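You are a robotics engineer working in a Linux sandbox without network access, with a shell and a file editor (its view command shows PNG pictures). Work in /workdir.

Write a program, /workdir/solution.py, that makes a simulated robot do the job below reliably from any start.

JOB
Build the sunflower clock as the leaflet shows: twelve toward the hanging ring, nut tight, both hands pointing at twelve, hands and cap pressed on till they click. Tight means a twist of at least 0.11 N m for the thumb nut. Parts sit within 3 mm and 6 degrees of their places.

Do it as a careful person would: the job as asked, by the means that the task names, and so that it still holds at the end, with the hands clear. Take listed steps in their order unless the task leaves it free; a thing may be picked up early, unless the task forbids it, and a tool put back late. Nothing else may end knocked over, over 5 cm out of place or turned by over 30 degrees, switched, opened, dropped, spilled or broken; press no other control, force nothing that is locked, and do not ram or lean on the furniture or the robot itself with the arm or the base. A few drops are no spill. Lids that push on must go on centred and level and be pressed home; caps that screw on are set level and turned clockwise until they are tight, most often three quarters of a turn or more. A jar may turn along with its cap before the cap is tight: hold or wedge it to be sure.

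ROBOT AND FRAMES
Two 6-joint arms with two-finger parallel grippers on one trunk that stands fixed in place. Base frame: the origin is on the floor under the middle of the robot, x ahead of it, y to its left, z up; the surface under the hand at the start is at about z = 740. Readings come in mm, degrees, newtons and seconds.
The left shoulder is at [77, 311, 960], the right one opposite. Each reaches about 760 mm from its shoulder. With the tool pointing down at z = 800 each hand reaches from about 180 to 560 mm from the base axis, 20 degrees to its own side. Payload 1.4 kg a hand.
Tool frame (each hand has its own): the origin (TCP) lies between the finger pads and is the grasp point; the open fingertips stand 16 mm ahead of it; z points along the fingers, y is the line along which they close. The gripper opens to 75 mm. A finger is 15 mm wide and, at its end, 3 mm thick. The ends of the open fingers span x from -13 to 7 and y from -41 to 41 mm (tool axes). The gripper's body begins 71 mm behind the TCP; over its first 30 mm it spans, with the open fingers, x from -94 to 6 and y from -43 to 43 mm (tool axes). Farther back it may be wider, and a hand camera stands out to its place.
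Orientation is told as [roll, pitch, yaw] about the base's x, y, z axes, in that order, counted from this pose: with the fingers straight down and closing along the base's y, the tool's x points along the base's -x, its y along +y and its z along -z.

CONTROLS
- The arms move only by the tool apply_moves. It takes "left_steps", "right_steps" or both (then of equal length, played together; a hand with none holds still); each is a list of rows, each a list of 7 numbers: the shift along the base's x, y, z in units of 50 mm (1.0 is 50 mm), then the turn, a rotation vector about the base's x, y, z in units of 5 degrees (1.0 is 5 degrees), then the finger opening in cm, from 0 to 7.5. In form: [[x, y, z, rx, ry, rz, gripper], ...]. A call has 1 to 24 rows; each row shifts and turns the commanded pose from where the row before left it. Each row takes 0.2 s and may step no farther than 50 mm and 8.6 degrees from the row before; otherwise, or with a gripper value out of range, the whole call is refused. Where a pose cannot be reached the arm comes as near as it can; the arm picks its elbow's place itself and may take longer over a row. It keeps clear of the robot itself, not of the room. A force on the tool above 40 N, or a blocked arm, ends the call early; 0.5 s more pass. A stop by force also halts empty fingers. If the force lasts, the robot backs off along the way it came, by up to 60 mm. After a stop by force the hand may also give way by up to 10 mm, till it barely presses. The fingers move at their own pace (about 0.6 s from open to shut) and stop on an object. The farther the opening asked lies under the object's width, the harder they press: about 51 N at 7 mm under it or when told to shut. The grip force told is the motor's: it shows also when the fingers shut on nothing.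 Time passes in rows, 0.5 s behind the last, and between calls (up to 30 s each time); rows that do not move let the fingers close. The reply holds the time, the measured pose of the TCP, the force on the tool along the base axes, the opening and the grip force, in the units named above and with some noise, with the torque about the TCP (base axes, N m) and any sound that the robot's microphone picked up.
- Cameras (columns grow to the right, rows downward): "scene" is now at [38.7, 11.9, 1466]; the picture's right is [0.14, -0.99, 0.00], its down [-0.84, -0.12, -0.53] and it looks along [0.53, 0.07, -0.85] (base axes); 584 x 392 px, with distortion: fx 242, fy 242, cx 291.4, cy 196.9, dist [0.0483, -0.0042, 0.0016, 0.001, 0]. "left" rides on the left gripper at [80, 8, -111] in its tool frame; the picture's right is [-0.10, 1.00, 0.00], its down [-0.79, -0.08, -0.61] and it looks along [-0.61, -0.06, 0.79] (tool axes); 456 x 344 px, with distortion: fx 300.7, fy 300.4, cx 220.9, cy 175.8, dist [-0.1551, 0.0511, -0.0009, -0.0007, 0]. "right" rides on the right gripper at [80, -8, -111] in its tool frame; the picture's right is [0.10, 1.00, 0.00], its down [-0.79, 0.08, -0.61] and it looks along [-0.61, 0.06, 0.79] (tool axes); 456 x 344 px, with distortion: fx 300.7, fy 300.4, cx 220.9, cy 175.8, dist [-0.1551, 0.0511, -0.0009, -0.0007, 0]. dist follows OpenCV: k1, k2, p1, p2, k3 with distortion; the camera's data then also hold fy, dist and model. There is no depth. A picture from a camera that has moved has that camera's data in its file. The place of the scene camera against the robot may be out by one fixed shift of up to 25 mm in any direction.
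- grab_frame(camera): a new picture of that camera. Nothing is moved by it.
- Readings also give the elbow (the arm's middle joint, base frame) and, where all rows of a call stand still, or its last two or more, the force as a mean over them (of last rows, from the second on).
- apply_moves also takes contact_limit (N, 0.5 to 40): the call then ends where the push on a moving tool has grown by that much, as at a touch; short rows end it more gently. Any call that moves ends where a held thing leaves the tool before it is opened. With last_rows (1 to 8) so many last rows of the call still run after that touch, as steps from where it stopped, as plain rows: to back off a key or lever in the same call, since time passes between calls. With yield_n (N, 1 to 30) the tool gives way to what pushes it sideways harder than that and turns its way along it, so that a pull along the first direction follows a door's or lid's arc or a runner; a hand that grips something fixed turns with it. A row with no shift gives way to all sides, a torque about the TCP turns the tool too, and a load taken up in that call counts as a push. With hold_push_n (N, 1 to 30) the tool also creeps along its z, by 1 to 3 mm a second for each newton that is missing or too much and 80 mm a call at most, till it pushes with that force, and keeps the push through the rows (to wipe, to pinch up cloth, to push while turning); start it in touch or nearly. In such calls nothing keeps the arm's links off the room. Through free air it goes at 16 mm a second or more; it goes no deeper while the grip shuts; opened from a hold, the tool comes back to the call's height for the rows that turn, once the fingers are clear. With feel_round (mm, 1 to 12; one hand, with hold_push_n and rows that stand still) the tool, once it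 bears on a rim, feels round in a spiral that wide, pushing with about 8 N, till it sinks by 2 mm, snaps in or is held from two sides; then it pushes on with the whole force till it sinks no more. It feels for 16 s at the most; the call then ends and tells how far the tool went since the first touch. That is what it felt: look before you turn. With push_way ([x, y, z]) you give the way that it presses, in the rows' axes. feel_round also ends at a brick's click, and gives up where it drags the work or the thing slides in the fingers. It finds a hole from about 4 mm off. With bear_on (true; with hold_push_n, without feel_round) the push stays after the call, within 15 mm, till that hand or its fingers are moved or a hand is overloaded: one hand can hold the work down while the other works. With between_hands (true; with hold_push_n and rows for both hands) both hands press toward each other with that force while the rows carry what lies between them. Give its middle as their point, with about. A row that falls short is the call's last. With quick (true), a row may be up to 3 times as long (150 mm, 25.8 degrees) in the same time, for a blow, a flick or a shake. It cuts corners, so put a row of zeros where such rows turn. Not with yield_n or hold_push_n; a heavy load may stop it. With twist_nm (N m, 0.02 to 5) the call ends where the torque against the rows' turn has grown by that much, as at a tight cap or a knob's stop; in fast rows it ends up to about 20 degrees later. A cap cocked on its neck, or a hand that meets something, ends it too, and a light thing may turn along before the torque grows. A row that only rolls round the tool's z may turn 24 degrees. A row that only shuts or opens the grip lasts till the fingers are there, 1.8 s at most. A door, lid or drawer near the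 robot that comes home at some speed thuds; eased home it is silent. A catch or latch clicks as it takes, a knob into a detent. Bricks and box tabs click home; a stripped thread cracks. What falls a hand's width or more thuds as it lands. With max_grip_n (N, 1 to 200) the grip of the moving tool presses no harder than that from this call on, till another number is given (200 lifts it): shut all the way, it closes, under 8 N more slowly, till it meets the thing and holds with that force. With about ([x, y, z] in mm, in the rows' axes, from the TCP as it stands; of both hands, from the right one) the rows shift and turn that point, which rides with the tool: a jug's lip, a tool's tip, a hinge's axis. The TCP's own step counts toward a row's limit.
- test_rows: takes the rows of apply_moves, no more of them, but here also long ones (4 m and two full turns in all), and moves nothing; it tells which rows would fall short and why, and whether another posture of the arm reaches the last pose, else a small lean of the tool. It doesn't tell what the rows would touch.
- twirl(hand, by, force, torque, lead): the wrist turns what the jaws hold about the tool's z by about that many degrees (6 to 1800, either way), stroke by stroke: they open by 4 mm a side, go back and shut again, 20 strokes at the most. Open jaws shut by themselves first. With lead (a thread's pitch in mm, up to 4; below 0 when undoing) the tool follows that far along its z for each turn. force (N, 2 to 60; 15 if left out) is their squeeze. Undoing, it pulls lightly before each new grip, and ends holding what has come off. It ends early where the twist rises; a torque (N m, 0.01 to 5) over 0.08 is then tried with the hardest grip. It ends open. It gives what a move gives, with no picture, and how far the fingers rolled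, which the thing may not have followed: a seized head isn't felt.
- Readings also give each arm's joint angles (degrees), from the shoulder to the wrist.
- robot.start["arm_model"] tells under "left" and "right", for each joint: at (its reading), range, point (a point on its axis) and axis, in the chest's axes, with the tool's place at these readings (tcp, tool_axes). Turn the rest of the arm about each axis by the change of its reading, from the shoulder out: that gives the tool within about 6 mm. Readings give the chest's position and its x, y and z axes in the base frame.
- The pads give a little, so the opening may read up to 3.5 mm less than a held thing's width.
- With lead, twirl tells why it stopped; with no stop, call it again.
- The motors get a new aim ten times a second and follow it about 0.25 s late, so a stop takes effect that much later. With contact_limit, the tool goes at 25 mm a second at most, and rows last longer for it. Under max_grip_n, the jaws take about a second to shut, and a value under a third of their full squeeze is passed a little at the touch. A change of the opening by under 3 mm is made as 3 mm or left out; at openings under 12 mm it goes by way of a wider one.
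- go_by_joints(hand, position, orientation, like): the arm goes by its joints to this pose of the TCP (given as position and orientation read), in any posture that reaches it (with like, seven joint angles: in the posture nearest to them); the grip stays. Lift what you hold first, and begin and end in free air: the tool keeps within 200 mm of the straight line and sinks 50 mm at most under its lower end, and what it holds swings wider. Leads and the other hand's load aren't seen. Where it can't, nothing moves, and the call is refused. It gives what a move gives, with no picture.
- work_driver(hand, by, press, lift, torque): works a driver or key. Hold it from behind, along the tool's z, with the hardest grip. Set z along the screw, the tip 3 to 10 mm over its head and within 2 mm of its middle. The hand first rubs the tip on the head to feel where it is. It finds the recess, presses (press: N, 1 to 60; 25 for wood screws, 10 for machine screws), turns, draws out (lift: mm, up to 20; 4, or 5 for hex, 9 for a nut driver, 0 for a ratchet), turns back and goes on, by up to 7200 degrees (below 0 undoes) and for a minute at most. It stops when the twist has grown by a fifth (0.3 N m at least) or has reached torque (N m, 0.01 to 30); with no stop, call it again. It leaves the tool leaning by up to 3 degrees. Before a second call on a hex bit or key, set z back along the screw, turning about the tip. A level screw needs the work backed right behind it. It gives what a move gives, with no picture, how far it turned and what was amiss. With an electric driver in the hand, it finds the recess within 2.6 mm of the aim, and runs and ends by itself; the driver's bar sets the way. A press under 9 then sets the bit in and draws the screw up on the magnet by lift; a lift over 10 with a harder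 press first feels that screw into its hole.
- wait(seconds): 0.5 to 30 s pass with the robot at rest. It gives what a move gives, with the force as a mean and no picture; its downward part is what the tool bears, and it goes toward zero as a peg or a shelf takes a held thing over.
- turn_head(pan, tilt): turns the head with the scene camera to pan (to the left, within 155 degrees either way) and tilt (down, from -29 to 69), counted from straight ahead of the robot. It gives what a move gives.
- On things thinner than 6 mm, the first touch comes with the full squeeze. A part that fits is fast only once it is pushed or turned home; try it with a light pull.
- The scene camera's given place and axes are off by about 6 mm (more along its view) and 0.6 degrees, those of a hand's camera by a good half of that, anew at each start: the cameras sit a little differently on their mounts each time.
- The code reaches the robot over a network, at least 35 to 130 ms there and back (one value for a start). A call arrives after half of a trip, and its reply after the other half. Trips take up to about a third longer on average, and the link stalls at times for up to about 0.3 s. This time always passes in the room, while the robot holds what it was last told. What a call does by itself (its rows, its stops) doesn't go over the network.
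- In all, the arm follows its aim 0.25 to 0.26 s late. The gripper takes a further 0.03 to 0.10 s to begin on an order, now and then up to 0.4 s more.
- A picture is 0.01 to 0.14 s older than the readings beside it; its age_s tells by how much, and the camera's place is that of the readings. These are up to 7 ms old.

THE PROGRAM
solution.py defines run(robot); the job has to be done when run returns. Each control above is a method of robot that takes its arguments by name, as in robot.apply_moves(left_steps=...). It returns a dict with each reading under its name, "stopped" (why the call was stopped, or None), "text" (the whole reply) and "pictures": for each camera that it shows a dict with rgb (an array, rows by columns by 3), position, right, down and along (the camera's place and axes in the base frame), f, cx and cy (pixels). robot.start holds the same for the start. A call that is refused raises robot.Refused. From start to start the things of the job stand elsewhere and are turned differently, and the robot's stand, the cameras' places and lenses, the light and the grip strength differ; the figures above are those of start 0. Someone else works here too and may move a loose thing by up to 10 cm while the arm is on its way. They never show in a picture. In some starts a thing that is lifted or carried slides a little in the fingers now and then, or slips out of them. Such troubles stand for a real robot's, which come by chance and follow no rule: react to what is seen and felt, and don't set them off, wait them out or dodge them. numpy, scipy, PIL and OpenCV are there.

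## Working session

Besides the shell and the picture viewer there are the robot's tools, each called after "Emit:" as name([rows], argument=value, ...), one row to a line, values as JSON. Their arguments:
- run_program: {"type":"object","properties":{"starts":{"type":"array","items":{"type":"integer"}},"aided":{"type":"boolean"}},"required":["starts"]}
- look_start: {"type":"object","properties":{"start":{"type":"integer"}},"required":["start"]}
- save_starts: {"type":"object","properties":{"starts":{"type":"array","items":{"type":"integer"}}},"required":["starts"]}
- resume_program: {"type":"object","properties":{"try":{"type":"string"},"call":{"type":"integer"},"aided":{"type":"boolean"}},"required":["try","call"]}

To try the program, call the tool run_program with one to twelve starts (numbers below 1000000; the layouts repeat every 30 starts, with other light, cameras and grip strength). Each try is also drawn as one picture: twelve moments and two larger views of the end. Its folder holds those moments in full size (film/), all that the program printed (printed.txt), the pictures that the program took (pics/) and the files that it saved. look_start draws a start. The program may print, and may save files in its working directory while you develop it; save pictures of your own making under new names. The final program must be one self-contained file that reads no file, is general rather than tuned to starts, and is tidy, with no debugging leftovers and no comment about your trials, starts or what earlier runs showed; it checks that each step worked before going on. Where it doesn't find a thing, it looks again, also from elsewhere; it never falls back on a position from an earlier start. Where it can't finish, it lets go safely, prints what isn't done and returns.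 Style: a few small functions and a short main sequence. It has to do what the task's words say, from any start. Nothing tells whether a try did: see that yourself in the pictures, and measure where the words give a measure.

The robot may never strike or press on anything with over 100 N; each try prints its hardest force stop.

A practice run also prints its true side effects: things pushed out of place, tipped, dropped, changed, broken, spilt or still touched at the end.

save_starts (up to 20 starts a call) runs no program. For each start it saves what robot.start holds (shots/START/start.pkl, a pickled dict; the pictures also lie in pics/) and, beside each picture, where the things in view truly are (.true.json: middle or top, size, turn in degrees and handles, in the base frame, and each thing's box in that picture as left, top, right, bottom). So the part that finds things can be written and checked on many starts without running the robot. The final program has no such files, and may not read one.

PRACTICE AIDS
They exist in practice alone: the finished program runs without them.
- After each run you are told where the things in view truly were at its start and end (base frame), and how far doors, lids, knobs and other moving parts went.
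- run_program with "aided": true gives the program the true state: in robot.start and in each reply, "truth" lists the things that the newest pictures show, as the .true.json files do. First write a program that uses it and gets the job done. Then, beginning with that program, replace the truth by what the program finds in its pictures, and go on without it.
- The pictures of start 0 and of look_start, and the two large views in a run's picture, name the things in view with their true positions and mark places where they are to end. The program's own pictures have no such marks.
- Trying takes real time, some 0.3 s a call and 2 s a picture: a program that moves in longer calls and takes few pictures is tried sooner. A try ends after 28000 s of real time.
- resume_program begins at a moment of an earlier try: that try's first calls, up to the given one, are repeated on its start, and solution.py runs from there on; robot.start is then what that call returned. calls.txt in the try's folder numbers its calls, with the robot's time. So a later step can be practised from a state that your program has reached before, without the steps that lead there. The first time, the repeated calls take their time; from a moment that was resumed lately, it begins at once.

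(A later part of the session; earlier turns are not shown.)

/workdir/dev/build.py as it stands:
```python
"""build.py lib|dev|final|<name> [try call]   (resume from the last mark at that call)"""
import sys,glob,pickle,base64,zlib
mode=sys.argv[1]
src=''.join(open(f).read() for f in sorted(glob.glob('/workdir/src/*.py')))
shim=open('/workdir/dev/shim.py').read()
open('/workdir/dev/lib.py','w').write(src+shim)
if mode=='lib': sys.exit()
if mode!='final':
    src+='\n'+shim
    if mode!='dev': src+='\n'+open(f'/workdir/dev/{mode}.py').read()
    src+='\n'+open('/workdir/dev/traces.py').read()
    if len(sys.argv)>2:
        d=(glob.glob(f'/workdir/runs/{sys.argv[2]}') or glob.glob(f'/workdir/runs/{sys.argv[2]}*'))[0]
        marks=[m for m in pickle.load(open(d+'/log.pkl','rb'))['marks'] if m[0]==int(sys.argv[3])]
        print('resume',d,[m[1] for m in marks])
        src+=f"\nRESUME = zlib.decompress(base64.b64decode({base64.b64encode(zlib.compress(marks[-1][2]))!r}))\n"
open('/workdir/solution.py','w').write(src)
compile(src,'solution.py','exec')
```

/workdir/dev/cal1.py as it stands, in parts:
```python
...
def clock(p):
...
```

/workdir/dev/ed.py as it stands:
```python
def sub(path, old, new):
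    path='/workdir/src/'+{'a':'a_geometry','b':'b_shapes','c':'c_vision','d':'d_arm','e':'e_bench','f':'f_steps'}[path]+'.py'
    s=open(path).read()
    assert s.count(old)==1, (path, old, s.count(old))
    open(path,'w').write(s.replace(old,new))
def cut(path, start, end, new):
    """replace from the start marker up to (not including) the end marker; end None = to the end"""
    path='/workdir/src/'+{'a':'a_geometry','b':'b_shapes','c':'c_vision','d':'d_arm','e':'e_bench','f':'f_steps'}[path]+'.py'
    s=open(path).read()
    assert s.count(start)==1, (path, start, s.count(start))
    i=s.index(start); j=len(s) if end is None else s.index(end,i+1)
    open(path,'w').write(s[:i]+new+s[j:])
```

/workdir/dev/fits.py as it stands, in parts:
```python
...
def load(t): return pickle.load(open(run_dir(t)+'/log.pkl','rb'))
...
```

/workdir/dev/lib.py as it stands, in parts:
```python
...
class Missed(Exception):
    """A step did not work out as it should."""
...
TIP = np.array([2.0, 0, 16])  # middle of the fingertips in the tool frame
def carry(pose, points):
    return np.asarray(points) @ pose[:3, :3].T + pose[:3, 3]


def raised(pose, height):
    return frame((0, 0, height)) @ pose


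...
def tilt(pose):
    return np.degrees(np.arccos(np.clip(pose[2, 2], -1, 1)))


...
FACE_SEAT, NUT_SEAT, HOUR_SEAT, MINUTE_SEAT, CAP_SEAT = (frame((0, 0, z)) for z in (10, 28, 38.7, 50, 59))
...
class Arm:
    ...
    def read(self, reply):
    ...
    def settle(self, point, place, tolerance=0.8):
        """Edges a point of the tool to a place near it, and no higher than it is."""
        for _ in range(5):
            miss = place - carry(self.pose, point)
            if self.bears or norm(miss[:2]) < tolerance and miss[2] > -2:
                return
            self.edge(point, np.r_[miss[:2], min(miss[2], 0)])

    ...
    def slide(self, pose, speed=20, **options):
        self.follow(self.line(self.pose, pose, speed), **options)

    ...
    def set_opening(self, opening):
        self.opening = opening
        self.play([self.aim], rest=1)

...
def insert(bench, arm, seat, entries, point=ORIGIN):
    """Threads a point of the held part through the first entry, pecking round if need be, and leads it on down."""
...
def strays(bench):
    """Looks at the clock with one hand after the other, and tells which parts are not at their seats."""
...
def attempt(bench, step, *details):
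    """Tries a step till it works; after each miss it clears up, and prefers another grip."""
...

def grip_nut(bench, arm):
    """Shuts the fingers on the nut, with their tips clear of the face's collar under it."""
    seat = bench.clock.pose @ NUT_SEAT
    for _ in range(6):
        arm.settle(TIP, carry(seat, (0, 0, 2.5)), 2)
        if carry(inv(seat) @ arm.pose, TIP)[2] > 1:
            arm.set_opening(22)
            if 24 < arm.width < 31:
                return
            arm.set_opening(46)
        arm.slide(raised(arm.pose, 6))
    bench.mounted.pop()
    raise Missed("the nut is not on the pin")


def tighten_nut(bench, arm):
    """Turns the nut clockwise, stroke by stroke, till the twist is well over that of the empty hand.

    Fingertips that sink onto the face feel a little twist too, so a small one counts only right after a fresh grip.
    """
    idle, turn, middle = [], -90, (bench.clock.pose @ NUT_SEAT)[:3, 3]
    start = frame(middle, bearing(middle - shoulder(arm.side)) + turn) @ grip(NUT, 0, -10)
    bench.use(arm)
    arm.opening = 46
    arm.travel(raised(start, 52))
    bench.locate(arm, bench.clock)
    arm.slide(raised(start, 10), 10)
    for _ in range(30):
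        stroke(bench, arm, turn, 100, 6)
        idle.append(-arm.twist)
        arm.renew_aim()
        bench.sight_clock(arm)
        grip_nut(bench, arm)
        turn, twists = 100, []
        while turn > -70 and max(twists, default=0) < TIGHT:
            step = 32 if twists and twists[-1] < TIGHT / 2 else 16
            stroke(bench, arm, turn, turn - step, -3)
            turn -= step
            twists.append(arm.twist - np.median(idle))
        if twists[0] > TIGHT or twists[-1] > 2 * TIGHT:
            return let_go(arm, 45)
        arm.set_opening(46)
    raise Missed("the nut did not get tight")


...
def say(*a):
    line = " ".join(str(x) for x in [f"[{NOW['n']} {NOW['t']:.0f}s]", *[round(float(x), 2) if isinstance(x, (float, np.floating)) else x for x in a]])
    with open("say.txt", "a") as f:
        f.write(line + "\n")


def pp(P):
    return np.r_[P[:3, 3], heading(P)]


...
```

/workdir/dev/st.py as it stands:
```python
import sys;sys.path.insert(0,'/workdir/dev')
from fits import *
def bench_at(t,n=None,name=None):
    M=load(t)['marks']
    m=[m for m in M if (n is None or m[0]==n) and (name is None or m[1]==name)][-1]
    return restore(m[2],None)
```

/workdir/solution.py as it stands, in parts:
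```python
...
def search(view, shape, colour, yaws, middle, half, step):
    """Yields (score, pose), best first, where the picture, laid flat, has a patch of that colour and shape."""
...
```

```bash
cd /workdir; grep -v "edge \[" runs/048_start157/say.txt | cut -c1-190 | head -75; echo ....; sed -n '/^\[8[0-4][0-9] /p' runs/046_start157/say.txt | tail -60 | grep -v "seated True" | cut -c1-170 | head -40
```

```text
[841 984s] tighten_nut  L
[844 989s]   dial None clock [447.   40.7 773.    2.6]
[844 989s]   errors [ 0.3 -0.2  0.  -1.   2.3 -2.4 -0.4  0.5 -0.3] clock [447.   40.8 773.    2.6] tilt 0.03
[844 989s]   located clock back[447.   40.8 773.    2.6] tilt 0.03 true [456.0, 45.0, 794.0] -87.0 tilt 0
[847 999s]    stroke 100 tw -0.08 Tz -0.05 lag [ 0.4 -2.   0.4  0.6 -0.7  0.7] w 46.2 F [ 5.7 -4.1 -1.6] grip 0.0 tip [-4.  -3.6 34.7] head 2.57 [([444.0, 45.0, 814.0], -133.0, 0)]
[853 1005s]    stroke 84 tw 0.14 Tz 0.08 lag [ 0.2 -1.5  1.1 -1.5 -1.8 -1.2] w 26.2 F [ 3.8 -3.8 -0.3] grip 45.1 tip [ 1.2 -0.9 32.4] head 3.01 [([444.0, 45.0, 814.0], -133.0, 0)]
[854 1007s]    stroke 52 tw 0.11 Tz 0.1 lag [ 0.   2.1 -0.6 -1.5 -0.9 -0.7] w 26.2 F [-6.   4.7  2.9] grip 35.2 tip [-0.2 -1.2 31.3] head 3.01 [([444.0, 45.0, 814.0], -133.0, 0)]
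[855 1009s]    stroke 20 tw 0.14 Tz 0.05 lag [-0.2  2.  -0.4 -1.7 -0.5 -1.3] w 26.2 F [-6.8  3.8  2.5] grip 35.1 tip [-0.7 -1.6 31.3] head 3.01 [([444.0, 45.0, 814.0], -133.0, 0)]
[856 1011s]    stroke -12 tw 0.13 Tz 0.06 lag [-0.3  2.   1.  -0.1 -0.5 -1.2] w 26.2 F [-1.7 -0.9  6.4] grip 35.5 tip [-0.6 -0.4 30.7] head 3.01 [([444.0, 45.0, 814.0], -133.0, 0)]
[857 1012s]    stroke -44 tw 0.15 Tz 0.08 lag [-0.3 -1.5  1.   0.1 -0.7 -1.2] w 26.2 F [ 7.6 -3.   1. ] grip 35.2 tip [ 0.7 -0.4 32.2] head 3.01 [([444.0, 45.0, 814.0], -133.0, 0)]
[858 1014s]    stroke -76 tw 0.13 Tz 0.03 lag [-0.3 -1.4  0.8  0.4 -0.6 -1.3] w 26.2 F [ 5.6 -3.   0.3] grip 35.6 tip [ 1.2 -0.3 32.1] head 3.01 [([444.0, 45.0, 814.0], -133.0, 0)]
[861 1022s]    stroke 100 tw -0.11 Tz -0.05 lag [ 0.4 -2.   0.3  1.2 -0.4  1. ] w 46.5 F [ 6.8 -5.1 -0.9] grip 0.1 tip [-2.6 -5.1 34.9] head 3.01 [([444.0, 45.0, 814.0], -133.0, 0)]
[882 1044s]   MISSED in tighten_nut the nut is not on the pin
[882 1044s] free_hand  L
[884 1047s] free_hand  R
[886 1049s] gather 
[889 1055s] survey missing ['thumb nut'] tray [560.2 107.2 749.    0.3] clock [446.1  43.  774.3   3. ] hour hand[ 446.  -226.8  748.5   -2.9] minute hand[ 564.6 -256.   749.5    0.7] cap[29
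[892 1060s] survey missing ['thumb nut'] tray [560.2 107.2 749.    0.3] clock [446.1  43.  774.3   3. ] hour hand[ 446.  -226.8  748.5   -2.9] minute hand[ 564.6 -256.   749.5    0.7] cap[29
[895 1064s] survey missing ['thumb nut'] tray [560.2 107.2 749.    0.3] clock [446.1  43.  774.3   3. ] hour hand[ 446.  -226.8  748.5   -2.9] minute hand[ 564.6 -256.   749.5    0.7] cap[29
[898 1067s] survey missing ['thumb nut'] tray [560.2 107.2 749.    0.3] clock [446.1  43.  774.3   3. ] hour hand[ 446.  -226.8  748.5   -2.9] minute hand[ 564.6 -256.   749.5    0.7] cap[29
[903 1075s] survey missing ['thumb nut'] tray [560.2 107.2 749.    0.3] clock [446.1  43.  774.3   3. ] hour hand[ 446.  -226.8  748.5   -2.9] minute hand[ 564.6 -256.   749.5    0.7] cap[29
[906 1079s] survey missing ['thumb nut'] tray [560.2 107.2 749.    0.3] clock [446.1  43.  774.3   3. ] hour hand[ 446.  -226.8  748.5   -2.9] minute hand[ 564.6 -256.   749.5    0.7] cap[29
[909 1083s] survey missing ['thumb nut'] tray [560.2 107.2 749.    0.3] clock [446.1  43.  774.3   3. ] hour hand[ 446.  -226.8  748.5   -2.9] minute hand[ 564.6 -256.   749.5    0.7] cap[29
[914 1091s] survey missing [] tray [560.2 107.2 749.    0.3] clock [446.1  43.  774.3   3. ] hour hand[ 446.  -226.8  748.5   -2.9] minute hand[ 564.6 -256.   749.5    0.7] cap[294.9 339.6 7
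[914 1091s] set_nut 
[914 1091s] fetch  thumb nut[453.9  37.5 797.7   0.3] [446.   43.2 802.2   3. ]
[917 1094s]   located thumb nut[450.9  36.5 801.2 -45.5] tilt 2.95 true [444.0, 45.0, 814.0] 54.0 tilt 0
[917 1094s]   -> set L tool[449.5  37.4 817.9 -45.7] lean 13 to[446.   43.2 802.2 -27. ]
[917 1094s] lift  thumb nut[450.9  36.5 801.2 -45.5] L [449.5  37.4 817.9 134.3]
[919 1096s]   sight thumb nut[451.2  36.1 802.  -45.5] 0.68
[930 1108s]   MISSED in pick the thumb nut was not caught
[930 1108s] free_hand  L
[932 1111s] free_hand  R
[934 1113s] set_nut 
[934 1113s] fetch  thumb nut[451.2  36.1 802.  -45.5] [446.   43.2 802.2   3. ]
[937 1117s]   located thumb nut[453.8  39.4 802.9 -45.2] tilt 2.37 true [444.0, 45.0, 814.0] 54.0 tilt 0
[937 1117s]   -> set L tool[451.6  41.3 819.9 -29.7] lean 18 to[446.   43.2 802.2 -27. ]
[937 1117s] lift  thumb nut[453.8  39.4 802.9 -30.2] L [451.6  41.3 819.9 150.3]
[939 1119s]   MISSED in sight the thumb nut is not where it was
[939 1119s] free_hand  L
[941 1122s] free_hand  R
[943 1125s] set_nut 
[943 1125s] fetch  thumb nut[453.8  39.4 802.9 -30.2] [446.   43.2 802.2   3. ]
[946 1127s]   located thumb nut[454.3  39.6 799.1 -30.4] tilt 11.55 true [444.0, 45.0, 814.0] 54.0 tilt 0
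[946 1127s]   -> move L tool[453.4  40.3 816.8 -30.3] lean 12 to[490.  212.2 749.  -15. ]
[946 1127s] lift  thumb nut[454.3  39.6 799.1 -30.4] L [453.4  40.3 816.8 149.7]
[948 1130s]   sight thumb nut[455.   36.  799.6 -30.4] 0.63
[956 1139s]   MISSED in pick the thumb nut was not caught
[956 1139s] free_hand  L
[958 1142s] free_hand  R
[960 1144s] set_nut 
[960 1144s] fetch  thumb nut[455.   36.  799.6 -30.4] [446.   43.2 802.2   3. ]
[965 1156s]   MISSED in locate the thumb nut is not where it was
[965 1156s] free_hand  L
[967 1158s] free_hand  R
[969 1161s] gather 
[972 1166s] survey missing ['thumb nut'] tray [560.2 107.3 749.    0.3] clock [446.1  43.  774.3   3. ] hour hand[ 446.  -226.8  748.5   -2.9] minute hand[ 564.6 -256.   749.5    0.7] cap[29
[975 1171s] survey missing ['thumb nut'] tray [560.2 107.3 749.    0.3] clock [446.1  43.  774.3   3. ] hour hand[ 446.  -226.8  748.5   -2.9] minute hand[ 564.6 -256.   749.5    0.7] cap[29
[978 1175s] survey missing ['thumb nut'] tray [560.2 107.3 749.    0.3] clock [446.1  43.  774.3   3. ] hour hand[ 446.  -226.8  748.5   -2.9] minute hand[ 564.6 -256.   749.5    0.7] cap[29
[981 1179s] survey missing ['thumb nut'] tray [560.2 107.3 749.    0.3] clock [446.1  43.  774.3   3. ] hour hand[ 446.  -226.8  748.5   -2.9] minute hand[ 564.6 -256.   749.5    0.7] cap[29
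[986 1187s] survey missing ['thumb nut'] tray [560.2 107.3 749.    0.3] clock [446.1  43.  774.3   3. ] hour hand[ 446.  -226.8  748.5   -2.9] minute hand[ 564.6 -256.   749.5    0.7] cap[29
[989 1191s] survey missing ['thumb nut'] tray [560.2 107.3 749.    0.3] clock [446.1  43.  774.3   3. ] hour hand[ 446.  -226.8  748.5   -2.9] minute hand[ 564.6 -256.   749.5    0.7] cap[29
[992 1194s] survey missing ['thumb nut'] tray [560.2 107.3 749.    0.3] clock [446.1  43.  774.3   3. ] hour hand[ 446.  -226.8  748.5   -2.9] minute hand[ 564.6 -256.   749.5    0.7] cap[29
[997 1203s] survey missing ['thumb nut'] tray [560.2 107.3 749.    0.3] clock [446.1  43.  774.3   3. ] hour hand[ 446.  -226.8  748.5   -2.9] minute hand[ 564.6 -256.   749.5    0.7] cap[29
[1002 1213s] survey missing ['thumb nut'] tray [560.2 107.3 749.    0.3] clock [446.1  43.  774.3   3. ] hour hand[ 446.  -226.8  748.5   -2.9] minute hand[ 564.6 -256.   749.5    0.7] cap[2
[1002 1213s] set_nut 
[1002 1213s] gather 
[1005 1218s] survey missing ['thumb nut'] tray [560.2 107.2 749.    0.3] clock [446.1  43.  774.3   3. ] hour hand[ 446.  -226.8  748.5   -2.9] minute hand[ 564.6 -256.   749.5    0.7] cap[2
[1008 1223s] survey missing ['thumb nut'] tray [560.2 107.2 749.    0.3] clock [446.1  43.  774.3   3. ] hour hand[ 446.  -226.8  748.5   -2.9] minute hand[ 564.6 -256.   749.5    0.7] cap[2
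[1011 1227s] survey missing ['thumb nut'] tray [560.2 107.2 749.    0.3] clock [446.1  43.  774.3   3. ] hour hand[ 446.  -226.8  748.5   -2.9] minute hand[ 564.6 -256.   749.5    0.7] cap[2
[1014 1231s] survey missing ['thumb nut'] tray [560.2 107.2 749.    0.3] clock [446.1  43.  774.3   3. ] hour hand[ 446.  -226.8  748.5   -2.9] minute hand[ 564.6 -256.   749.5    0.7] cap[2
[1019 1239s] survey missing ['thumb nut'] tray [560.2 107.2 749.    0.3] clock [446.1  43.  774.3   3. ] hour hand[ 446.  -226.8  748.5   -2.9] minute hand[ 564.6 -256.   749.5    0.7] cap[2
[1022 1242s] survey missing ['thumb nut'] tray [560.2 107.2 749.    0.3] clock [446.1  43.  774.3   3. ] hour hand[ 446.  -226.8  748.5   -2.9] minute hand[ 564.6 -256.   749.5    0.7] cap[2
[1025 1246s] survey missing ['thumb nut'] tray [560.2 107.2 749.    0.3] clock [446.1  43.  774.3   3. ] hour hand[ 446.  -226.8  748.5   -2.9] minute hand[ 564.6 -256.   749.5    0.7] cap[2
[1030 1254s] survey missing [] tray [560.2 107.2 749.    0.3] clock [446.1  43.  774.3   3. ] hour hand[ 446.  -226.8  748.5   -2.9] minute hand[ 564.6 -256.   749.5    0.7] cap[294.9 339.6 
....
[800 946s]   located thumb nut[502.9 437.7 746.5  14.9] tilt 0.07 true [505.0, 435.0, 753.0] -90.0 tilt 0
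[800 946s]   -> set L tool[502.1 437.5 763.3  14.9] lean 10 to[447.1  43.5 803.  -27. ]
[800 946s] lift  thumb nut[502.9 437.7 746.5  14.9] L [ 502.1  437.5  763.3 -165.1]
[802 948s]   sight thumb nut[503.8 437.7 746.3  14.8] 1.0
[803 949s]      edge [  0.23  -3.52 -16.9 ] 0.0 z -22.47 sh 1.0 lag [-0.1  1.3  0.1 -1.3 -0.8 -0.3] F [-4.  -0.2  4. ]
[804 950s]      edge [ 4.87 -0.08  0.  ] 0.0 z -22.47 sh 1.0 lag [ 0.   1.3  0.1 -2.1 -1.4 -0.3] F [-5.4 -1.8  4.4]
[805 951s]      edge [ 4.67 -0.08  0.  ] 0.0 z -22.37 sh 1.0 lag [ 0.   1.3  0.  -2.  -1.5 -0.3] F [-5.5 -1.8  5.1]
[806 952s]      edge [ 4.56 -0.08  0.  ] 0.0 z -22.37 sh 1.0 lag [ 0.   1.3  0.  -2.  -1.5 -0.3] F [-5.4 -1.3  3. ]
[807 953s]      edge [ 4.56 -0.08  0.  ] 0.0 z -22.37 sh 1.0 lag [ 0.   1.3  0.  -2.  -1.5 -0.3] F [-4.8 -1.7  3.2]
[808 954s]      edge [ 0  0 -5] 0.0 z -22.57 sh 1.0 lag [-0.   1.9 -0.  -1.6 -1.  -0.3] F [-4.7 -1.3  4.5]
[809 955s]      edge [ 0  0 -5] 0.0 z -22.77 sh 1.0 lag [-0.   2.5  0.  -1.6 -1.  -0.3] F [-4.3 -2.   5.7]
[810 957s]   picked at [-4.1  2.6  3.4] w 26.2 F [-4.3 -0.8  5.6]
[811 957s]   hold [-0.2  0.5 17.4] d [-1.7  3.1 -0.5 -0.1  0.4  0.8] share 0.92 at [501.3 440.6 749.   15.6] tilt 0.52 true [505.0, 438.0, 754.0] -90.0 tilt 1
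[812 958s] approach  L [  0.   0.  28. -30.]
[815 963s]   hold [-0.1  0.6 17.6] d [-0.   0.1 -0.2 -0.   0.1  0. ] share 0.55 at [446.6  43.2 859.5 -27.1] tilt 3.07 true [442.0, 43.0, 864.0] -134.0 tilt 4
[815 963s]   clock [447.6  45.  773.2   3.1] d [ 0.6  1.6 -1.8  0.1  0.1  0.2] tilt 0.11 share 0.77 true [456.0, 45.0, 794.0] -88.0 tilt 0
[815 963s]   dial None clock [447.6  45.  773.2   3.1]
[815 963s]   errors [ 0.3 -0.2  0.  -1.   2.3 -2.4 -0.4  0.5 -0.3] clock [447.7  45.  773.2   3.1] tilt 0.08
[815 963s]   located clock back[447.7  45.  773.2   3.1] tilt 0.08 true [456.0, 45.0, 794.0] -88.0 tilt 0
[816 965s] insert  L [  0.   0.  28. -30.] ((38 1.20) (11.70 0.60))
[818 966s]      edge [ 3.18  0.78 -4.9 ] -0.0 z 67.64 sh 0.78 lag [ 0.   1.  -0.2 -1.2  0.9  0.5] F [-4.6  3.3  0.4]
[820 968s]      edge [ 1.76 -1.01  0.  ] -0.0 z 67.56 sh 0.81 lag [ 0.   1.  -0.3 -1.   0.6  0.5] F [-2.8  2.1  0.4]
[822 969s]      edge [ 0.12 -0.97 -2.  ] -0.0 z 67.24 sh 0.79 lag [ 0.1  1.4 -0.3 -0.9 -0.6  0.5] F [-3.1  3.2  1.3]
[824 971s]      edge [-0.41 -0.89 -2.  ] -0.0 z 63.65 sh 0.78 lag [-0.   1.2 -0.3 -0.9 -0.8  0.5] F [-4.5  3.7  0.1]
[826 972s]      edge [ 0.44 -0.71 -2.  ] -0.0 z 63.37 sh 0.78 lag [-0.   1.4 -0.2 -0.8 -0.8  0.5] F [-3.9  2.6  0.4]
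[827 972s]   lower -> True
[828 974s]      edge [ -0.51  -0.12 -10.  ] -0.0 z 51.49 sh 0.79 lag [ 0.   1.2 -0.2 -1.  -0.8  0.4] F [-3.3  2.9 -0.3]
[830 975s]      edge [ 1.26 -0.52 -6.96] -0.0 z 46.14 sh 0.8 lag [ 0.1  1.4 -0.2 -0.8  0.3  0.4] F [-3.   2.4  0.9]
[832 976s]      edge [-0.55  0.25 -3.79] -0.0 z 43.25 sh 0.81 lag [-0.   1.5 -0.2 -0.6  0.3  0.5] F [-2.   2.6  1.6]
[834 978s]      edge [-0.81  0.96 -2.14] -0.0 z 41.0 sh 0.79 lag [ 0.   1.5 -0.2  0.7  0.5  0.5] F [-3.8  2.6 -0.1]
[836 979s]      edge [-0.13  0.11 -2.  ] -0.0 z 38.51 sh 0.77 lag [ 0.1  1.4 -0.2 -0.3  0.3  0.5] F [-3.7  1.6  0.4]
[838 981s]      edge [ 0.25 -0.49 -2.  ] -0.0 z 36.63 sh 0.75 lag [-0.   1.5 -0.1 -0.6 -0.4  0.4] F [-3.2  2.8  1.5]
[839 981s]   lower -> True
[839 981s] mount  L [ 0.  0. 28.  0.]
[841 984s] tuck_in_petals 
[841 984s] strays 
[844 988s]   clock [444.9  41.5 773.3   2.6] d [-1.7 -1.6 -0.   0.2  0.2 -0.3] tilt 0.46 share 0.73 true [456.0, 45.0, 794.0] -87.0 tilt 0
[844 988s]   seated False petal [ 3.6  0.3  1.  -0.1 -0.4  0.6] share 0.87 TRUE [ 4.3 -0.6  0. ] yaw -0 tilt 0
[844 988s]   seated False petal [ 3.7 -0.2 -0.2  0.7  1.2 -0.5] share 0.94 TRUE [ 3.7 -1.3  0. ] yaw -0 tilt 0
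[849 997s]   clock [446.2  45.3 772.5   3.3] d [ 1.5  3.7 -0.7 -0.2 -0.2  0.6] tilt 0.28 share 0.75 true [456.0, 45.0, 794.0] -87.0 tilt 0
```

```bash
cd /workdir; sed -n '/^\[8[4-8][0-9] /p' runs/048_start157/say.txt | grep "edge" | cut -c1-150; cd dev; python3 - <<'E'
import sys;sys.path.insert(0,'.')
from st import *
L=load('048_start157')['log']
b=bench_at('048_start157',841,'tighten_nut');arm=b.arms[0]
for n,name,kw,r,st in L:
    if 858<=n<=882 and 'left_width' in r:
        arm.errors=st[0][1];arm.read(r)
        print(n,name[:5],'tip',carry(arm.pose,TIP),'w',r['left_width'],r['left_finger_force'],'q',arm.joints)
F=[f for f in load('048_start157')['fits'] if 844<=f['n']<=882]
for f in F: print(f['n'],f['shape'],pp(f['pose']),round(tilt(f['pose']),2),f.get('share'))
E
```

```text
[850 1001s]      edge [ 3.62  6.49 -3.25] 0.0 z 33.03 sh 0.85 lag [ 0.1  1.2  0.2 -0.4  0.9  0.4] F [-2.9  2.4  0.8]
[851 1002s]      edge [-0.37  2.31 -1.02] 0.0 z 32.98 sh 0.85 lag [-0.1  1.3  0.   0.7  1.   0.5] F [-2.1  1.8  1.8]
[864 1024s]      edge [ 4.65  4.96 -5.06] 0.0 z 34.88 sh 0.83 lag [-0.   1.5  0.2 -1.   0.8  0.7] F [-2.6  2.   1.6]
[865 1025s]      edge [ 0.85  0.6  -3.13] 0.0 z 29.98 sh 0.83 lag [-0.   1.3  0.  -1.   0.9  0.8] F [-3.5  2.9  0.9]
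[867 1027s]      edge [ 1.69 -0.88 -3.87] 0.0 z 33.36 sh 0.83 lag [ 0.   1.4 -0.  -0.1  0.6  0.7] F [-2.6  0.9  1.7]
[868 1028s]      edge [-1.61  1.22 -1.61] 0.0 z 29.53 sh 0.83 lag [0.  1.1 0.  0.7 0.7 0.7] F [-3.4  2.6  1.1]
[870 1031s]      edge [-0.76  1.4  -5.7 ] 0.0 z 35.36 sh 0.83 lag [-0.   1.6 -0.  -0.4  0.8  0.6] F [-1.6  1.1  1.6]
[871 1032s]      edge [-1.05  1.06 -3.61] 0.0 z 30.17 sh 0.83 lag [-0.   1.5 -0.   0.6  0.6  0.5] F [-2.7  1.5  2.1]
[873 1034s]      edge [ 2.2  -2.36 -3.3 ] 0.0 z 33.85 sh 0.83 lag [ 0.1  1.4 -0.  -0.8 -0.6  0.5] F [-0.1  1.   1.2]
[874 1035s]      edge [ 0.78  0.06 -2.1 ] 0.0 z 30.06 sh 0.83 lag [-0.   1.2  0.  -0.9  0.4  0.4] F [-3.   2.1  0.7]
[876 1037s]      edge [ 0.73 -1.23 -5.62] 0.0 z 30.42 sh 0.83 lag [ 0.   0.9  0.1 -0.9 -0.5  0.4] F [-4.9  3.6  0.9]
[877 1038s]      edge [ 2.01 -1.17  0.  ] 0.0 z 30.21 sh 0.83 lag [ 0.   0.9  0.  -1.4 -0.5  0.4] F [-7.9  5.   0.8]
[878 1039s]      edge [ 2.11 -0.86  0.  ] 0.0 z 30.03 sh 0.83 lag [-0.   0.9  0.  -1.2  0.5  0.4] F [-4.4  3.3  0.8]
[880 1042s]      edge [-0.17 -0.4  -5.21] 0.0 z 35.23 sh 0.83 lag [-0.   1.6 -0.  -0.6 -0.5  0.2] F [-1.1  0.9  1.7]
[881 1042s]      edge [-0.67  0.36 -3.48] 0.0 z 29.12 sh 0.83 lag [-0.   1.3 -0.  -0.4 -0.5  0.3] F [-3.3  3.3  1.2]
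858 apply tip [446.9  43.  806.6] w 26.2 35.6 q [-34.1  48.7  70.4  59.  -12.1 -72.2]
859 apply tip [447.1  42.8 806.6] w 46.5 0.1 q [-34.1  48.7  70.4  59.1 -12.2 -73. ]
860 apply tip [443.2  38.  809.4] w 46.5 0.1 q [-31.5  48.5  70.   63.2   7.3  97.4]
861 apply tip [443.4  38.1 809.5] w 46.5 0.1 q [-31.5  48.5  70.   63.5   7.3  99.2]
862 go_by tip [442.4  38.3 809.5] w 46.5 0.0 q [-31.5  48.5  70.   63.8   7.3  99.3]
864 apply tip [445.2  42.6 807.9] w 46.5 0.0 q [-31.6  48.7  70.1  63.6   9.1  99.4]
865 apply tip [445.1  43.5 803. ] w 46.5 0.2 q [-31.6  49.3  70.1  63.3   9.2  99.4]
866 apply tip [444.3  44.1 808.6] w 46.5 0.0 q [-31.7  48.8  69.6  64.4   9.6  99.5]
867 apply tip [447.6  42.  806.4] w 46.5 0.0 q [-31.7  49.1  69.6  63.4   9.6  99.5]
868 apply tip [445.9  43.  802.5] w 46.5 0.0 q [-31.7  49.6  69.6  63.5   9.6  99.5]
869 apply tip [446.8  41.9 810.5] w 46.5 0.1 q [-31.8  48.9  69.   64.4   9.6  99.6]
870 apply tip [447.1  42.2 808.4] w 46.5 0.1 q [-31.8  49.2  69.   64.2   9.7  99.6]
871 apply tip [445.5  44.4 803.2] w 46.5 0.0 q [-31.8  49.8  69.1  64.3  10.   99.6]
872 apply tip [443.8  45.6 808. ] w 46.5 0.0 q [-31.8  49.3  68.8  65.4  10.   99.6]
873 apply tip [445.2  43.2 806.9] w 46.5 0.0 q [-31.9  49.5  68.8  64.8   9.8  99.7]
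874 apply tip [445.3  44.1 803.1] w 46.5 0.0 q [-31.8  50.   68.8  64.6  10.   99.8]
875 apply tip [445.3  44.5 810.4] w 46.5 0.2 q [-31.8  49.4  68.2  65.7  10.   99.8]
876 apply tip [444.   44.4 803.4] w 46.5 0.1 q [-31.8  50.3  68.1  65.5   9.8  99.8]
877 apply tip [443.9  44.1 803.2] w 46.5 0.0 q [-31.8  50.4  68.1  65.5   9.8  99.8]
878 apply tip [444.6  44.3 803. ] w 46.5 0.0 q [-31.8  50.4  68.1  65.4   9.9  99.8]
879 apply tip [446.2  43.6 810. ] w 46.5 0.2 q [-31.8  50.2  66.8  66.8  10.   99.8]
880 apply tip [446.7  42.9 808.2] w 46.5 0.1 q [-31.8  50.4  66.8  66.5   9.8  99.9]
881 apply tip [445.8  43.6 802.1] w 46.5 0.0 q [-31.8  51.2  66.8  66.2   9.8  99.9]
882 apply tip [447.4  42.5 810.7] w 46.5 0.0 q [-31.8  51.   65.1  68.    9.8  99.9]
844 BACK_SHAPE [447.   40.7 773.    2.6] 0.03 0.9236641221374046
844 FACE_SHAPE [447.2  40.7 782.7   2.6] 0.15 0.9150326797385621
844 BACK_SHAPE [447.   40.7 773.    2.6] 0.04 0.917910447761194
849 BACK_SHAPE [445.7  43.1 774.5   3. ] 0.44 0.84
849 FACE_SHAPE [446.6  43.9 784.4   3. ] 0.32 0.9872611464968153
849 BACK_SHAPE [445.7  43.  774.5   3. ] 0.45 0.8467741935483871
863 BACK_SHAPE [446.1  43.  774.3   3. ] 0.42 0.8666666666666667
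863 FACE_SHAPE [446.9  44.  784.1   3. ] 0.32 0.9811320754716981
863 BACK_SHAPE [446.1  43.  774.3   3. ] 0.41 0.8347107438016529
```

```bash
cd /workdir/dev; python3 fits.py 048_start157 844-882 s=2 cols=3 2>&1 | tail -3; sed -n 30,60p fits.py
```

```text
6
            k=f['n'],f['shape']
            if k not in best or f['share']>best[k]['share'] or 'chosen' in f: best[k]=f
        F=list(best.values())
    ims=[]
    for f in F:
        v=view_of(t,*f['views'][0]);im=draw(v,eval(f['shape']),f['pose'],float(opt['s']),crop=int(opt['crop']))
        if v.rgb.shape[0]==344: im=im[::-1,::-1].copy()
        cv2.putText(im,f"{f['n']} {f['shape']} {f['share']:.2f}",(4,16),0,.55,(255,0,255),2);ims.append(im)
    sheet(ims,int(opt['cols']));print(len(ims))
```

```bash
cd /workdir/dev; python3 - <<'E'
from ed import *
cut('f','def grip_nut','def tighten_nut','''def grip_nut(bench, arm):
    """Shuts the fingers on the nut, a little higher each time, till their tips are clear of the face's collar."""
    seat, empty = bench.clock.pose @ NUT_SEAT, 0
    for height in np.arange(2.5, 7, 0.7):
        arm.settle(TIP, carry(seat, (0, 0, height)), 2)
        if carry(inv(seat) @ arm.pose, TIP)[2] > 1:
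            arm.set_opening(22)
            if 24 < arm.width < 31:
                return
            empty += arm.width <= 24
            arm.set_opening(46)
        arm.slide(raised(arm.pose, 6))
    if empty > 4:
        bench.mounted.pop()
    raise Missed("the nut was not felt on the pin")


''')
E
cat > e17.py <<'E'
def main(b):
    attempt(b, tuck_in_petals)
    attempt(b, screw_on_nut)
    say("strays", [t.part.name for t in strays(b)])
E
python3 build.py e17 046_start157 841
```

```text
resume /workdir/runs/046_start157 ['tuck_in_petals', 'strays']
```

Emit:
resume_program(try="046_start157", call=841, aided=true)

```text
start 157: the program ran to its end; ended at 1381 s after 251 calls; force stops 0; side effects: none; picture: runs/049_start157/film.png
truly, at the start (base frame, mm): clock back middle [567.0, 105.0, 794.0], turned -90.0 degrees; wooden petal middle [368.0, 286.0, 750.0], turned 102.0 degrees; wooden petal middle [372.0, 478.0, 752.0], turned -173.0 degrees; wooden petal middle [585.0, 329.0, 754.0], turned 90.0 degrees; wooden petal middle [667.0, 342.0, 754.0], turned 64.0 degrees; wooden petal middle [356.0, 1.0, 751.0], turned -167.0 degrees; wooden petal middle [510.0, -119.0, 754.0], turned -90.0 degrees; wooden petal middle [538.0, 486.0, 754.0], turned 179.0 degrees; wooden petal middle [705.0, 488.0, 754.0], turned -114.0 degrees; seed face middle [630.0, -135.0, 758.0], turned -90.0 degrees; thumb nut middle [505.0, 435.0, 753.0], turned -90.0 degrees; hour hand middle [461.0, -230.0, 753.0], turned -90.0 degrees; end cap middle [297.0, 337.0, 746.0], turned 97.0 degrees; sunflower clock parts board middle [555.0, 105.0, 744.0], turned -90.0 degrees
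truly, at the end (base frame, mm): clock back middle [446.0, 51.0, 794.0], turned -89.0 degrees; wooden petal middle [511.0, 21.0, 778.0], turned -21.0 degrees; wooden petal middle [512.0, 86.0, 778.0], turned 25.0 degrees; wooden petal middle [401.0, 128.0, 778.0], turned 113.0 degrees; wooden petal middle [354.0, 82.0, 778.0], turned 159.0 degrees; wooden petal middle [467.0, -27.0, 778.0], turned -67.0 degrees; wooden petal middle [402.0, -27.0, 778.0], turned -111.0 degrees; wooden petal middle [463.0, 130.0, 778.0], turned 70.0 degrees; wooden petal middle [356.0, 17.0, 778.0], turned -156.0 degrees; seed face middle [433.0, 52.0, 792.0], turned -89.0 degrees; thumb nut middle [433.0, 51.0, 805.0], turned 170.0 degrees; hour hand middle [461.0, -230.0, 753.0], turned -90.0 degrees; minute hand middle [581.0, -255.0, 753.0], turned -90.0 degrees; end cap middle [297.0, 337.0, 746.0], turned 97.0 degrees; coffee bean beaker middle [340.0, -650.0, 920.0], turned 90.0 degrees; sponge middle [485.0, -555.0, 896.0]
calls 1092 sim 1381.0 real 709 cpu 14
```

```bash
cd /workdir; grep -v "edge \[\|seated True" runs/049_start157/say.txt | cut -c1-150 | grep -v "stroke [0-9-]* tw" | head -60; grep "stroke" runs/049_start157/say.txt | awk '{print $4,$6}' | tr '\n' ';' | cut -c1-900
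```

```text
[841 984s] tuck_in_petals 
[841 984s] strays 
[844 988s]   clock [445.   41.9 773.    2.7] d [-1.6 -1.2 -0.3  0.2  0.2 -0.3] tilt 0.42 share 0.72 true [456.0, 45.0, 794.0] -87.0 tilt 0
[844 988s]   seated False petal [ 3.5  0.3  0.9 -0.2 -0.2  0.4] share 0.87 TRUE [ 4.3 -0.6  0. ] yaw -0 tilt 0
[844 988s]   seated False petal [ 3.7 -0.3 -0.3  0.8  1.1 -0.5] share 0.95 TRUE [ 3.7 -1.3  0. ] yaw -0 tilt 0
[849 998s]   clock [446.7  45.  772.5   3.2] d [ 1.8  3.1 -0.4 -0.3 -0.2  0.5] tilt 0.29 share 0.79 true [456.0, 45.0, 794.0] -87.0 tilt 0
[849 998s]   seated False petal [ 3.9 -0.9  0.4  0.3 -0.2  0.5] share 0.97 TRUE [ 4.3 -0.6  0. ] yaw -0 tilt 0
[849 998s]   seated False petal [ 2.9  0.2  0.4 -0.1 -0.8 -0.4] share 0.91 TRUE [ 3.7 -1.3  0. ] yaw -0 tilt 0
[849 998s] shift  petal[409.8 121.6 772.3 115.7] [414.2 112.6 772.4 115.7]
[854 1007s]   located petal[409.  123.6 771.7 115.2] tilt 1.33 true [407.0, 125.0, 778.0] 115.0 tilt 0
[854 1007s]   -> set L tool[405.1 131.9 788.3 -64.8] lean 11 to[414.2 112.6 772.4 115.7]
[856 1010s]   sight petal[408.5 121.8 771.3 115.3] 0.85
[864 1019s]   picked at [ 6.9 -3.2  1.4] w 43.4 F [-5.3  2.5  7.6]
[867 1023s]    push 0 False z 1.58 lag [-0.2  0.  -0.  -0.2  0.   0.2] F [-1.4  1.5  0.3]
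[870 1026s]   clock [446.9  43.1 773.4   2. ] d [ 0.1 -1.9  0.9  0.4 -0.  -1.2] tilt 0.24 share 0.66 true [457.0, 45.0, 794.0] -88.0 tilt 0
[870 1026s] strays 
[873 1030s]   clock [446.5  42.7 773.3   2.1] d [-0.4 -0.4 -0.1  0.   0.1  0.1] tilt 0.29 share 0.7 true [457.0, 45.0, 794.0] -88.0 tilt 0
[873 1030s]   seated False petal [ 3.7  0.2  0.7  0.  -0.5  0.3] share 0.88 TRUE [ 3.8 -0.5  0. ] yaw -0 tilt 0
[878 1040s]   clock [447.5  45.7 772.3   2.6] d [ 1.1  3.  -1.  -0.4  0.   0.4] tilt 0.28 share 0.73 true [457.0, 45.0, 794.0] -88.0 tilt 0
[878 1040s]   seated False petal [ 3.8 -0.8  0.3 -0.1 -0.4  0.6] share 0.97 TRUE [ 3.8 -0.5  0. ] yaw -0 tilt 0
[878 1040s] shift  petal[527.4  16.7 772.1 -19.9] [518.   20.1 772.1 -19.9]
[883 1051s]   located petal[532.1  12.1 774.  -20.3] tilt 0.65 true [528.0, 13.0, 778.0] -21.0 tilt 0
[883 1051s]   -> move L tool[518.2  17.  791.  -20.6] lean 24 to[550.  227.2 749.    0. ]
[885 1054s]   sight petal[533.   12.7 773.8 -20.1] 0.94
[894 1063s]   picked at [-7.8 -2.1  1.2] w 40.2 F [-8.   4.9  5.2]
[898 1071s]    push 0 False z 6.51 lag [-0.1 -0.1  0.   0.3 -0.1 -0.1] F [ 0.9 -1.1 -0.7]
[901 1074s]   clock [439.3  46.7 775.1   1.5] d [-8.1  1.4  2.8 -0.  -0.2 -1.1] tilt 0.2 share 0.78 true [448.0, 50.0, 794.0] -89.0 tilt 0
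[901 1074s] strays 
[904 1078s]   clock [435.6  46.9 773.5   1.2] d [-3.7  0.2 -1.6  0.3  0.4 -0.2] tilt 0.44 share 0.71 true [448.0, 50.0, 794.0] -89.0 tilt 0
[904 1078s] tighten_nut  L
[907 1084s]   dial None clock [438.1  45.5 772.9   1.1]
[907 1084s]   errors [ 0.3 -0.2  0.  -1.   2.3 -2.4 -0.4  0.5 -0.3] clock [438.1  45.5 772.9   1.1] tilt 0.04
[907 1084s]   located clock back[438.1  45.5 772.9   1.1] tilt 0.04 true [448.0, 50.0, 794.0] -89.0 tilt 0
[1089 1376s]   clock [434.9  47.7 774.5   1.3] d [-0.5 -1.8  0.4 -0.1  0.1 -0.2] tilt 0.4 share 0.94 true [446.0, 51.0, 794.0] -89.0 tilt 0
[1089 1376s]   dial None clock [434.9  47.7 774.5   1.3]
[1089 1376s]   errors [ 0.3 -0.1  0.1 -1.   2.3 -2.4 -0.5  0.5 -0.4] clock [435.   47.9 774.3   1.3] tilt 0.32
[1089 1376s]   located clock back[435.   47.9 774.3   1.3] tilt 0.32 true [446.0, 51.0, 794.0] -89.0 tilt 0
[1089 1376s] strays 
[1092 1381s]   clock [434.2  48.3 772.8   1.2] d [-0.8  0.4 -1.5  0.4  0.3 -0.2] tilt 0.39 share 0.74 true [446.0, 51.0, 794.0] -89.0 tilt 0
[1092 1381s] strays []
100 -0.12;84 0.13;52 0.12;20 0.17;-12 0.14;-44 0.16;-76 0.15;100 -0.12;84 0.15;52 0.12;20 0.16;-12 0.16;-44 0.16;-76 0.14;100 -0.09;84 0.16;52 0.12;20 0.14;-12 0.17;-44 0.16;-76 0.17;100 -0.13;84 0.15;52 0.12;20 0.19;4 0.14;-28 0.16;-60 0.16;-92 0.12;100 -0.12;84 0.16;52 0.15;20 0.15;-12 0.13;-44 0.15;-76 0.15;100 -0.08;84 0.15;52 0.14;20 0.15;-12 0.16;-44 0.14;-76 0.18;100 -0.09;84 0.14;52 0.13;20 0.15;-12 0.12;-44 0.13;-76 0.15;100 -0.08;84 0.15;52 0.1;20 0.16;-12 0.13;-44 0.12;-76 0.17;100 -0.08;84 0.13;52 0.15;20 0.16;-12 0.17;-28 0.15;-60 0.17;-76 0.14;100 -0.1;84 0.13;52 0.15;20 0.14;-12 0.16;-44 0.15;-76 0.16;100 -0.14;84 0.12;52 0.12;20 0.14;-12 0.14;-44 0.14;-76 0.13;100 -0.14;84 0.14;52 0.13;20 0.14;-12 0.14;-44 0.13;-76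 0.15;100 -0.08;84 0.15;52 0.17;36 0.23;20 0.3;100 -0.13;84 0.24;68 0.39;
```

```bash
cd /workdir/dev; python3 build.py final; cd ..; cp solution.py /tmp/final050.py; rm -rf /tmp/src050; cp -r src /tmp/src050; wc -l solution.py; awk 'length>120' solution.py | wc -l; python3 - <<'E'
import ast,builtins,collections,re
src=open('/workdir/solution.py').read();t=ast.parse(src)
defs=set();uses=collections.Counter()
for n in ast.walk(t):
    if isinstance(n,(ast.FunctionDef,ast.ClassDef)): defs.add(n.name)
    elif isinstance(n,ast.Name):
        (defs.add(n.id) if isinstance(n.ctx,ast.Store) else uses.update([n.id]))
    elif isinstance(n,ast.arg): defs.add(n.arg)
    elif isinstance(n,ast.alias): defs.add((n.asname or n.name).split('.')[0])
    elif isinstance(n,ast.Attribute): uses.update(['.'+n.attr])
    elif isinstance(n,ast.ExceptHandler) and n.name: defs.add(n.name)
print('undefined',[u for u in uses if u[0]!='.' and u not in defs and not hasattr(builtins,u)])
print('unused',[d for d in defs if not uses[d] and not uses['.'+d]])
print([l for l in src.split('\n') if re.search(r'open\(|pickle|truth|debug|trial|TODO',l)])
E
cat dev/verify.py
```

```text
1597 solution.py
0
undefined []
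unused ['__init__', '_']
[]
"""verify.py file: lines 'start cx cy yaw | 8 x (x y yaw) | face x y yaw | nut x y | hour x y yaw | minute x y yaw | cap x y'"""
import sys,numpy as np
wrap=lambda a,p=360:(a+p/2)%p-p/2
for l in open(sys.argv[1]):
    if not l.strip(): continue
    g=[np.array(x.split(),float) for x in l.split('|')]
    s,cx,cy,yaw=g[0]; h=np.radians(yaw+90); u=np.exp(1j*h); ax=cx+1j*cy-12*u
    cen=np.mean([ax,g[2][0]+1j*g[2][1],g[3][0]+1j*g[3][1],g[6][0]+1j*g[6][1]])
    P=g[1].reshape(8,3); z=(P[:,0]+1j*P[:,1]-cen)/u
    k=np.round((np.degrees(np.angle(z))-22.5)/45); d=z*np.exp(-1j*np.radians(22.5+45*k))-85
    e=lambda a,r:abs(a[0]+1j*a[1]-cen-r*u)
    print(int(s),'slots',len(set(k%8)),'petal radial',d.real.round(1),'max',abs(d).max().round(1),'yaw',abs(wrap(P[:,2]-yaw-90-22.5-45*k)).max(),
      'face',e(g[2],0).round(1),wrap(g[2][2]-yaw),'hour',e(g[4],15.5).round(1),wrap(g[4][2]-yaw),'min',e(g[5],25.5).round(1),wrap(g[5][2]-yaw))
```

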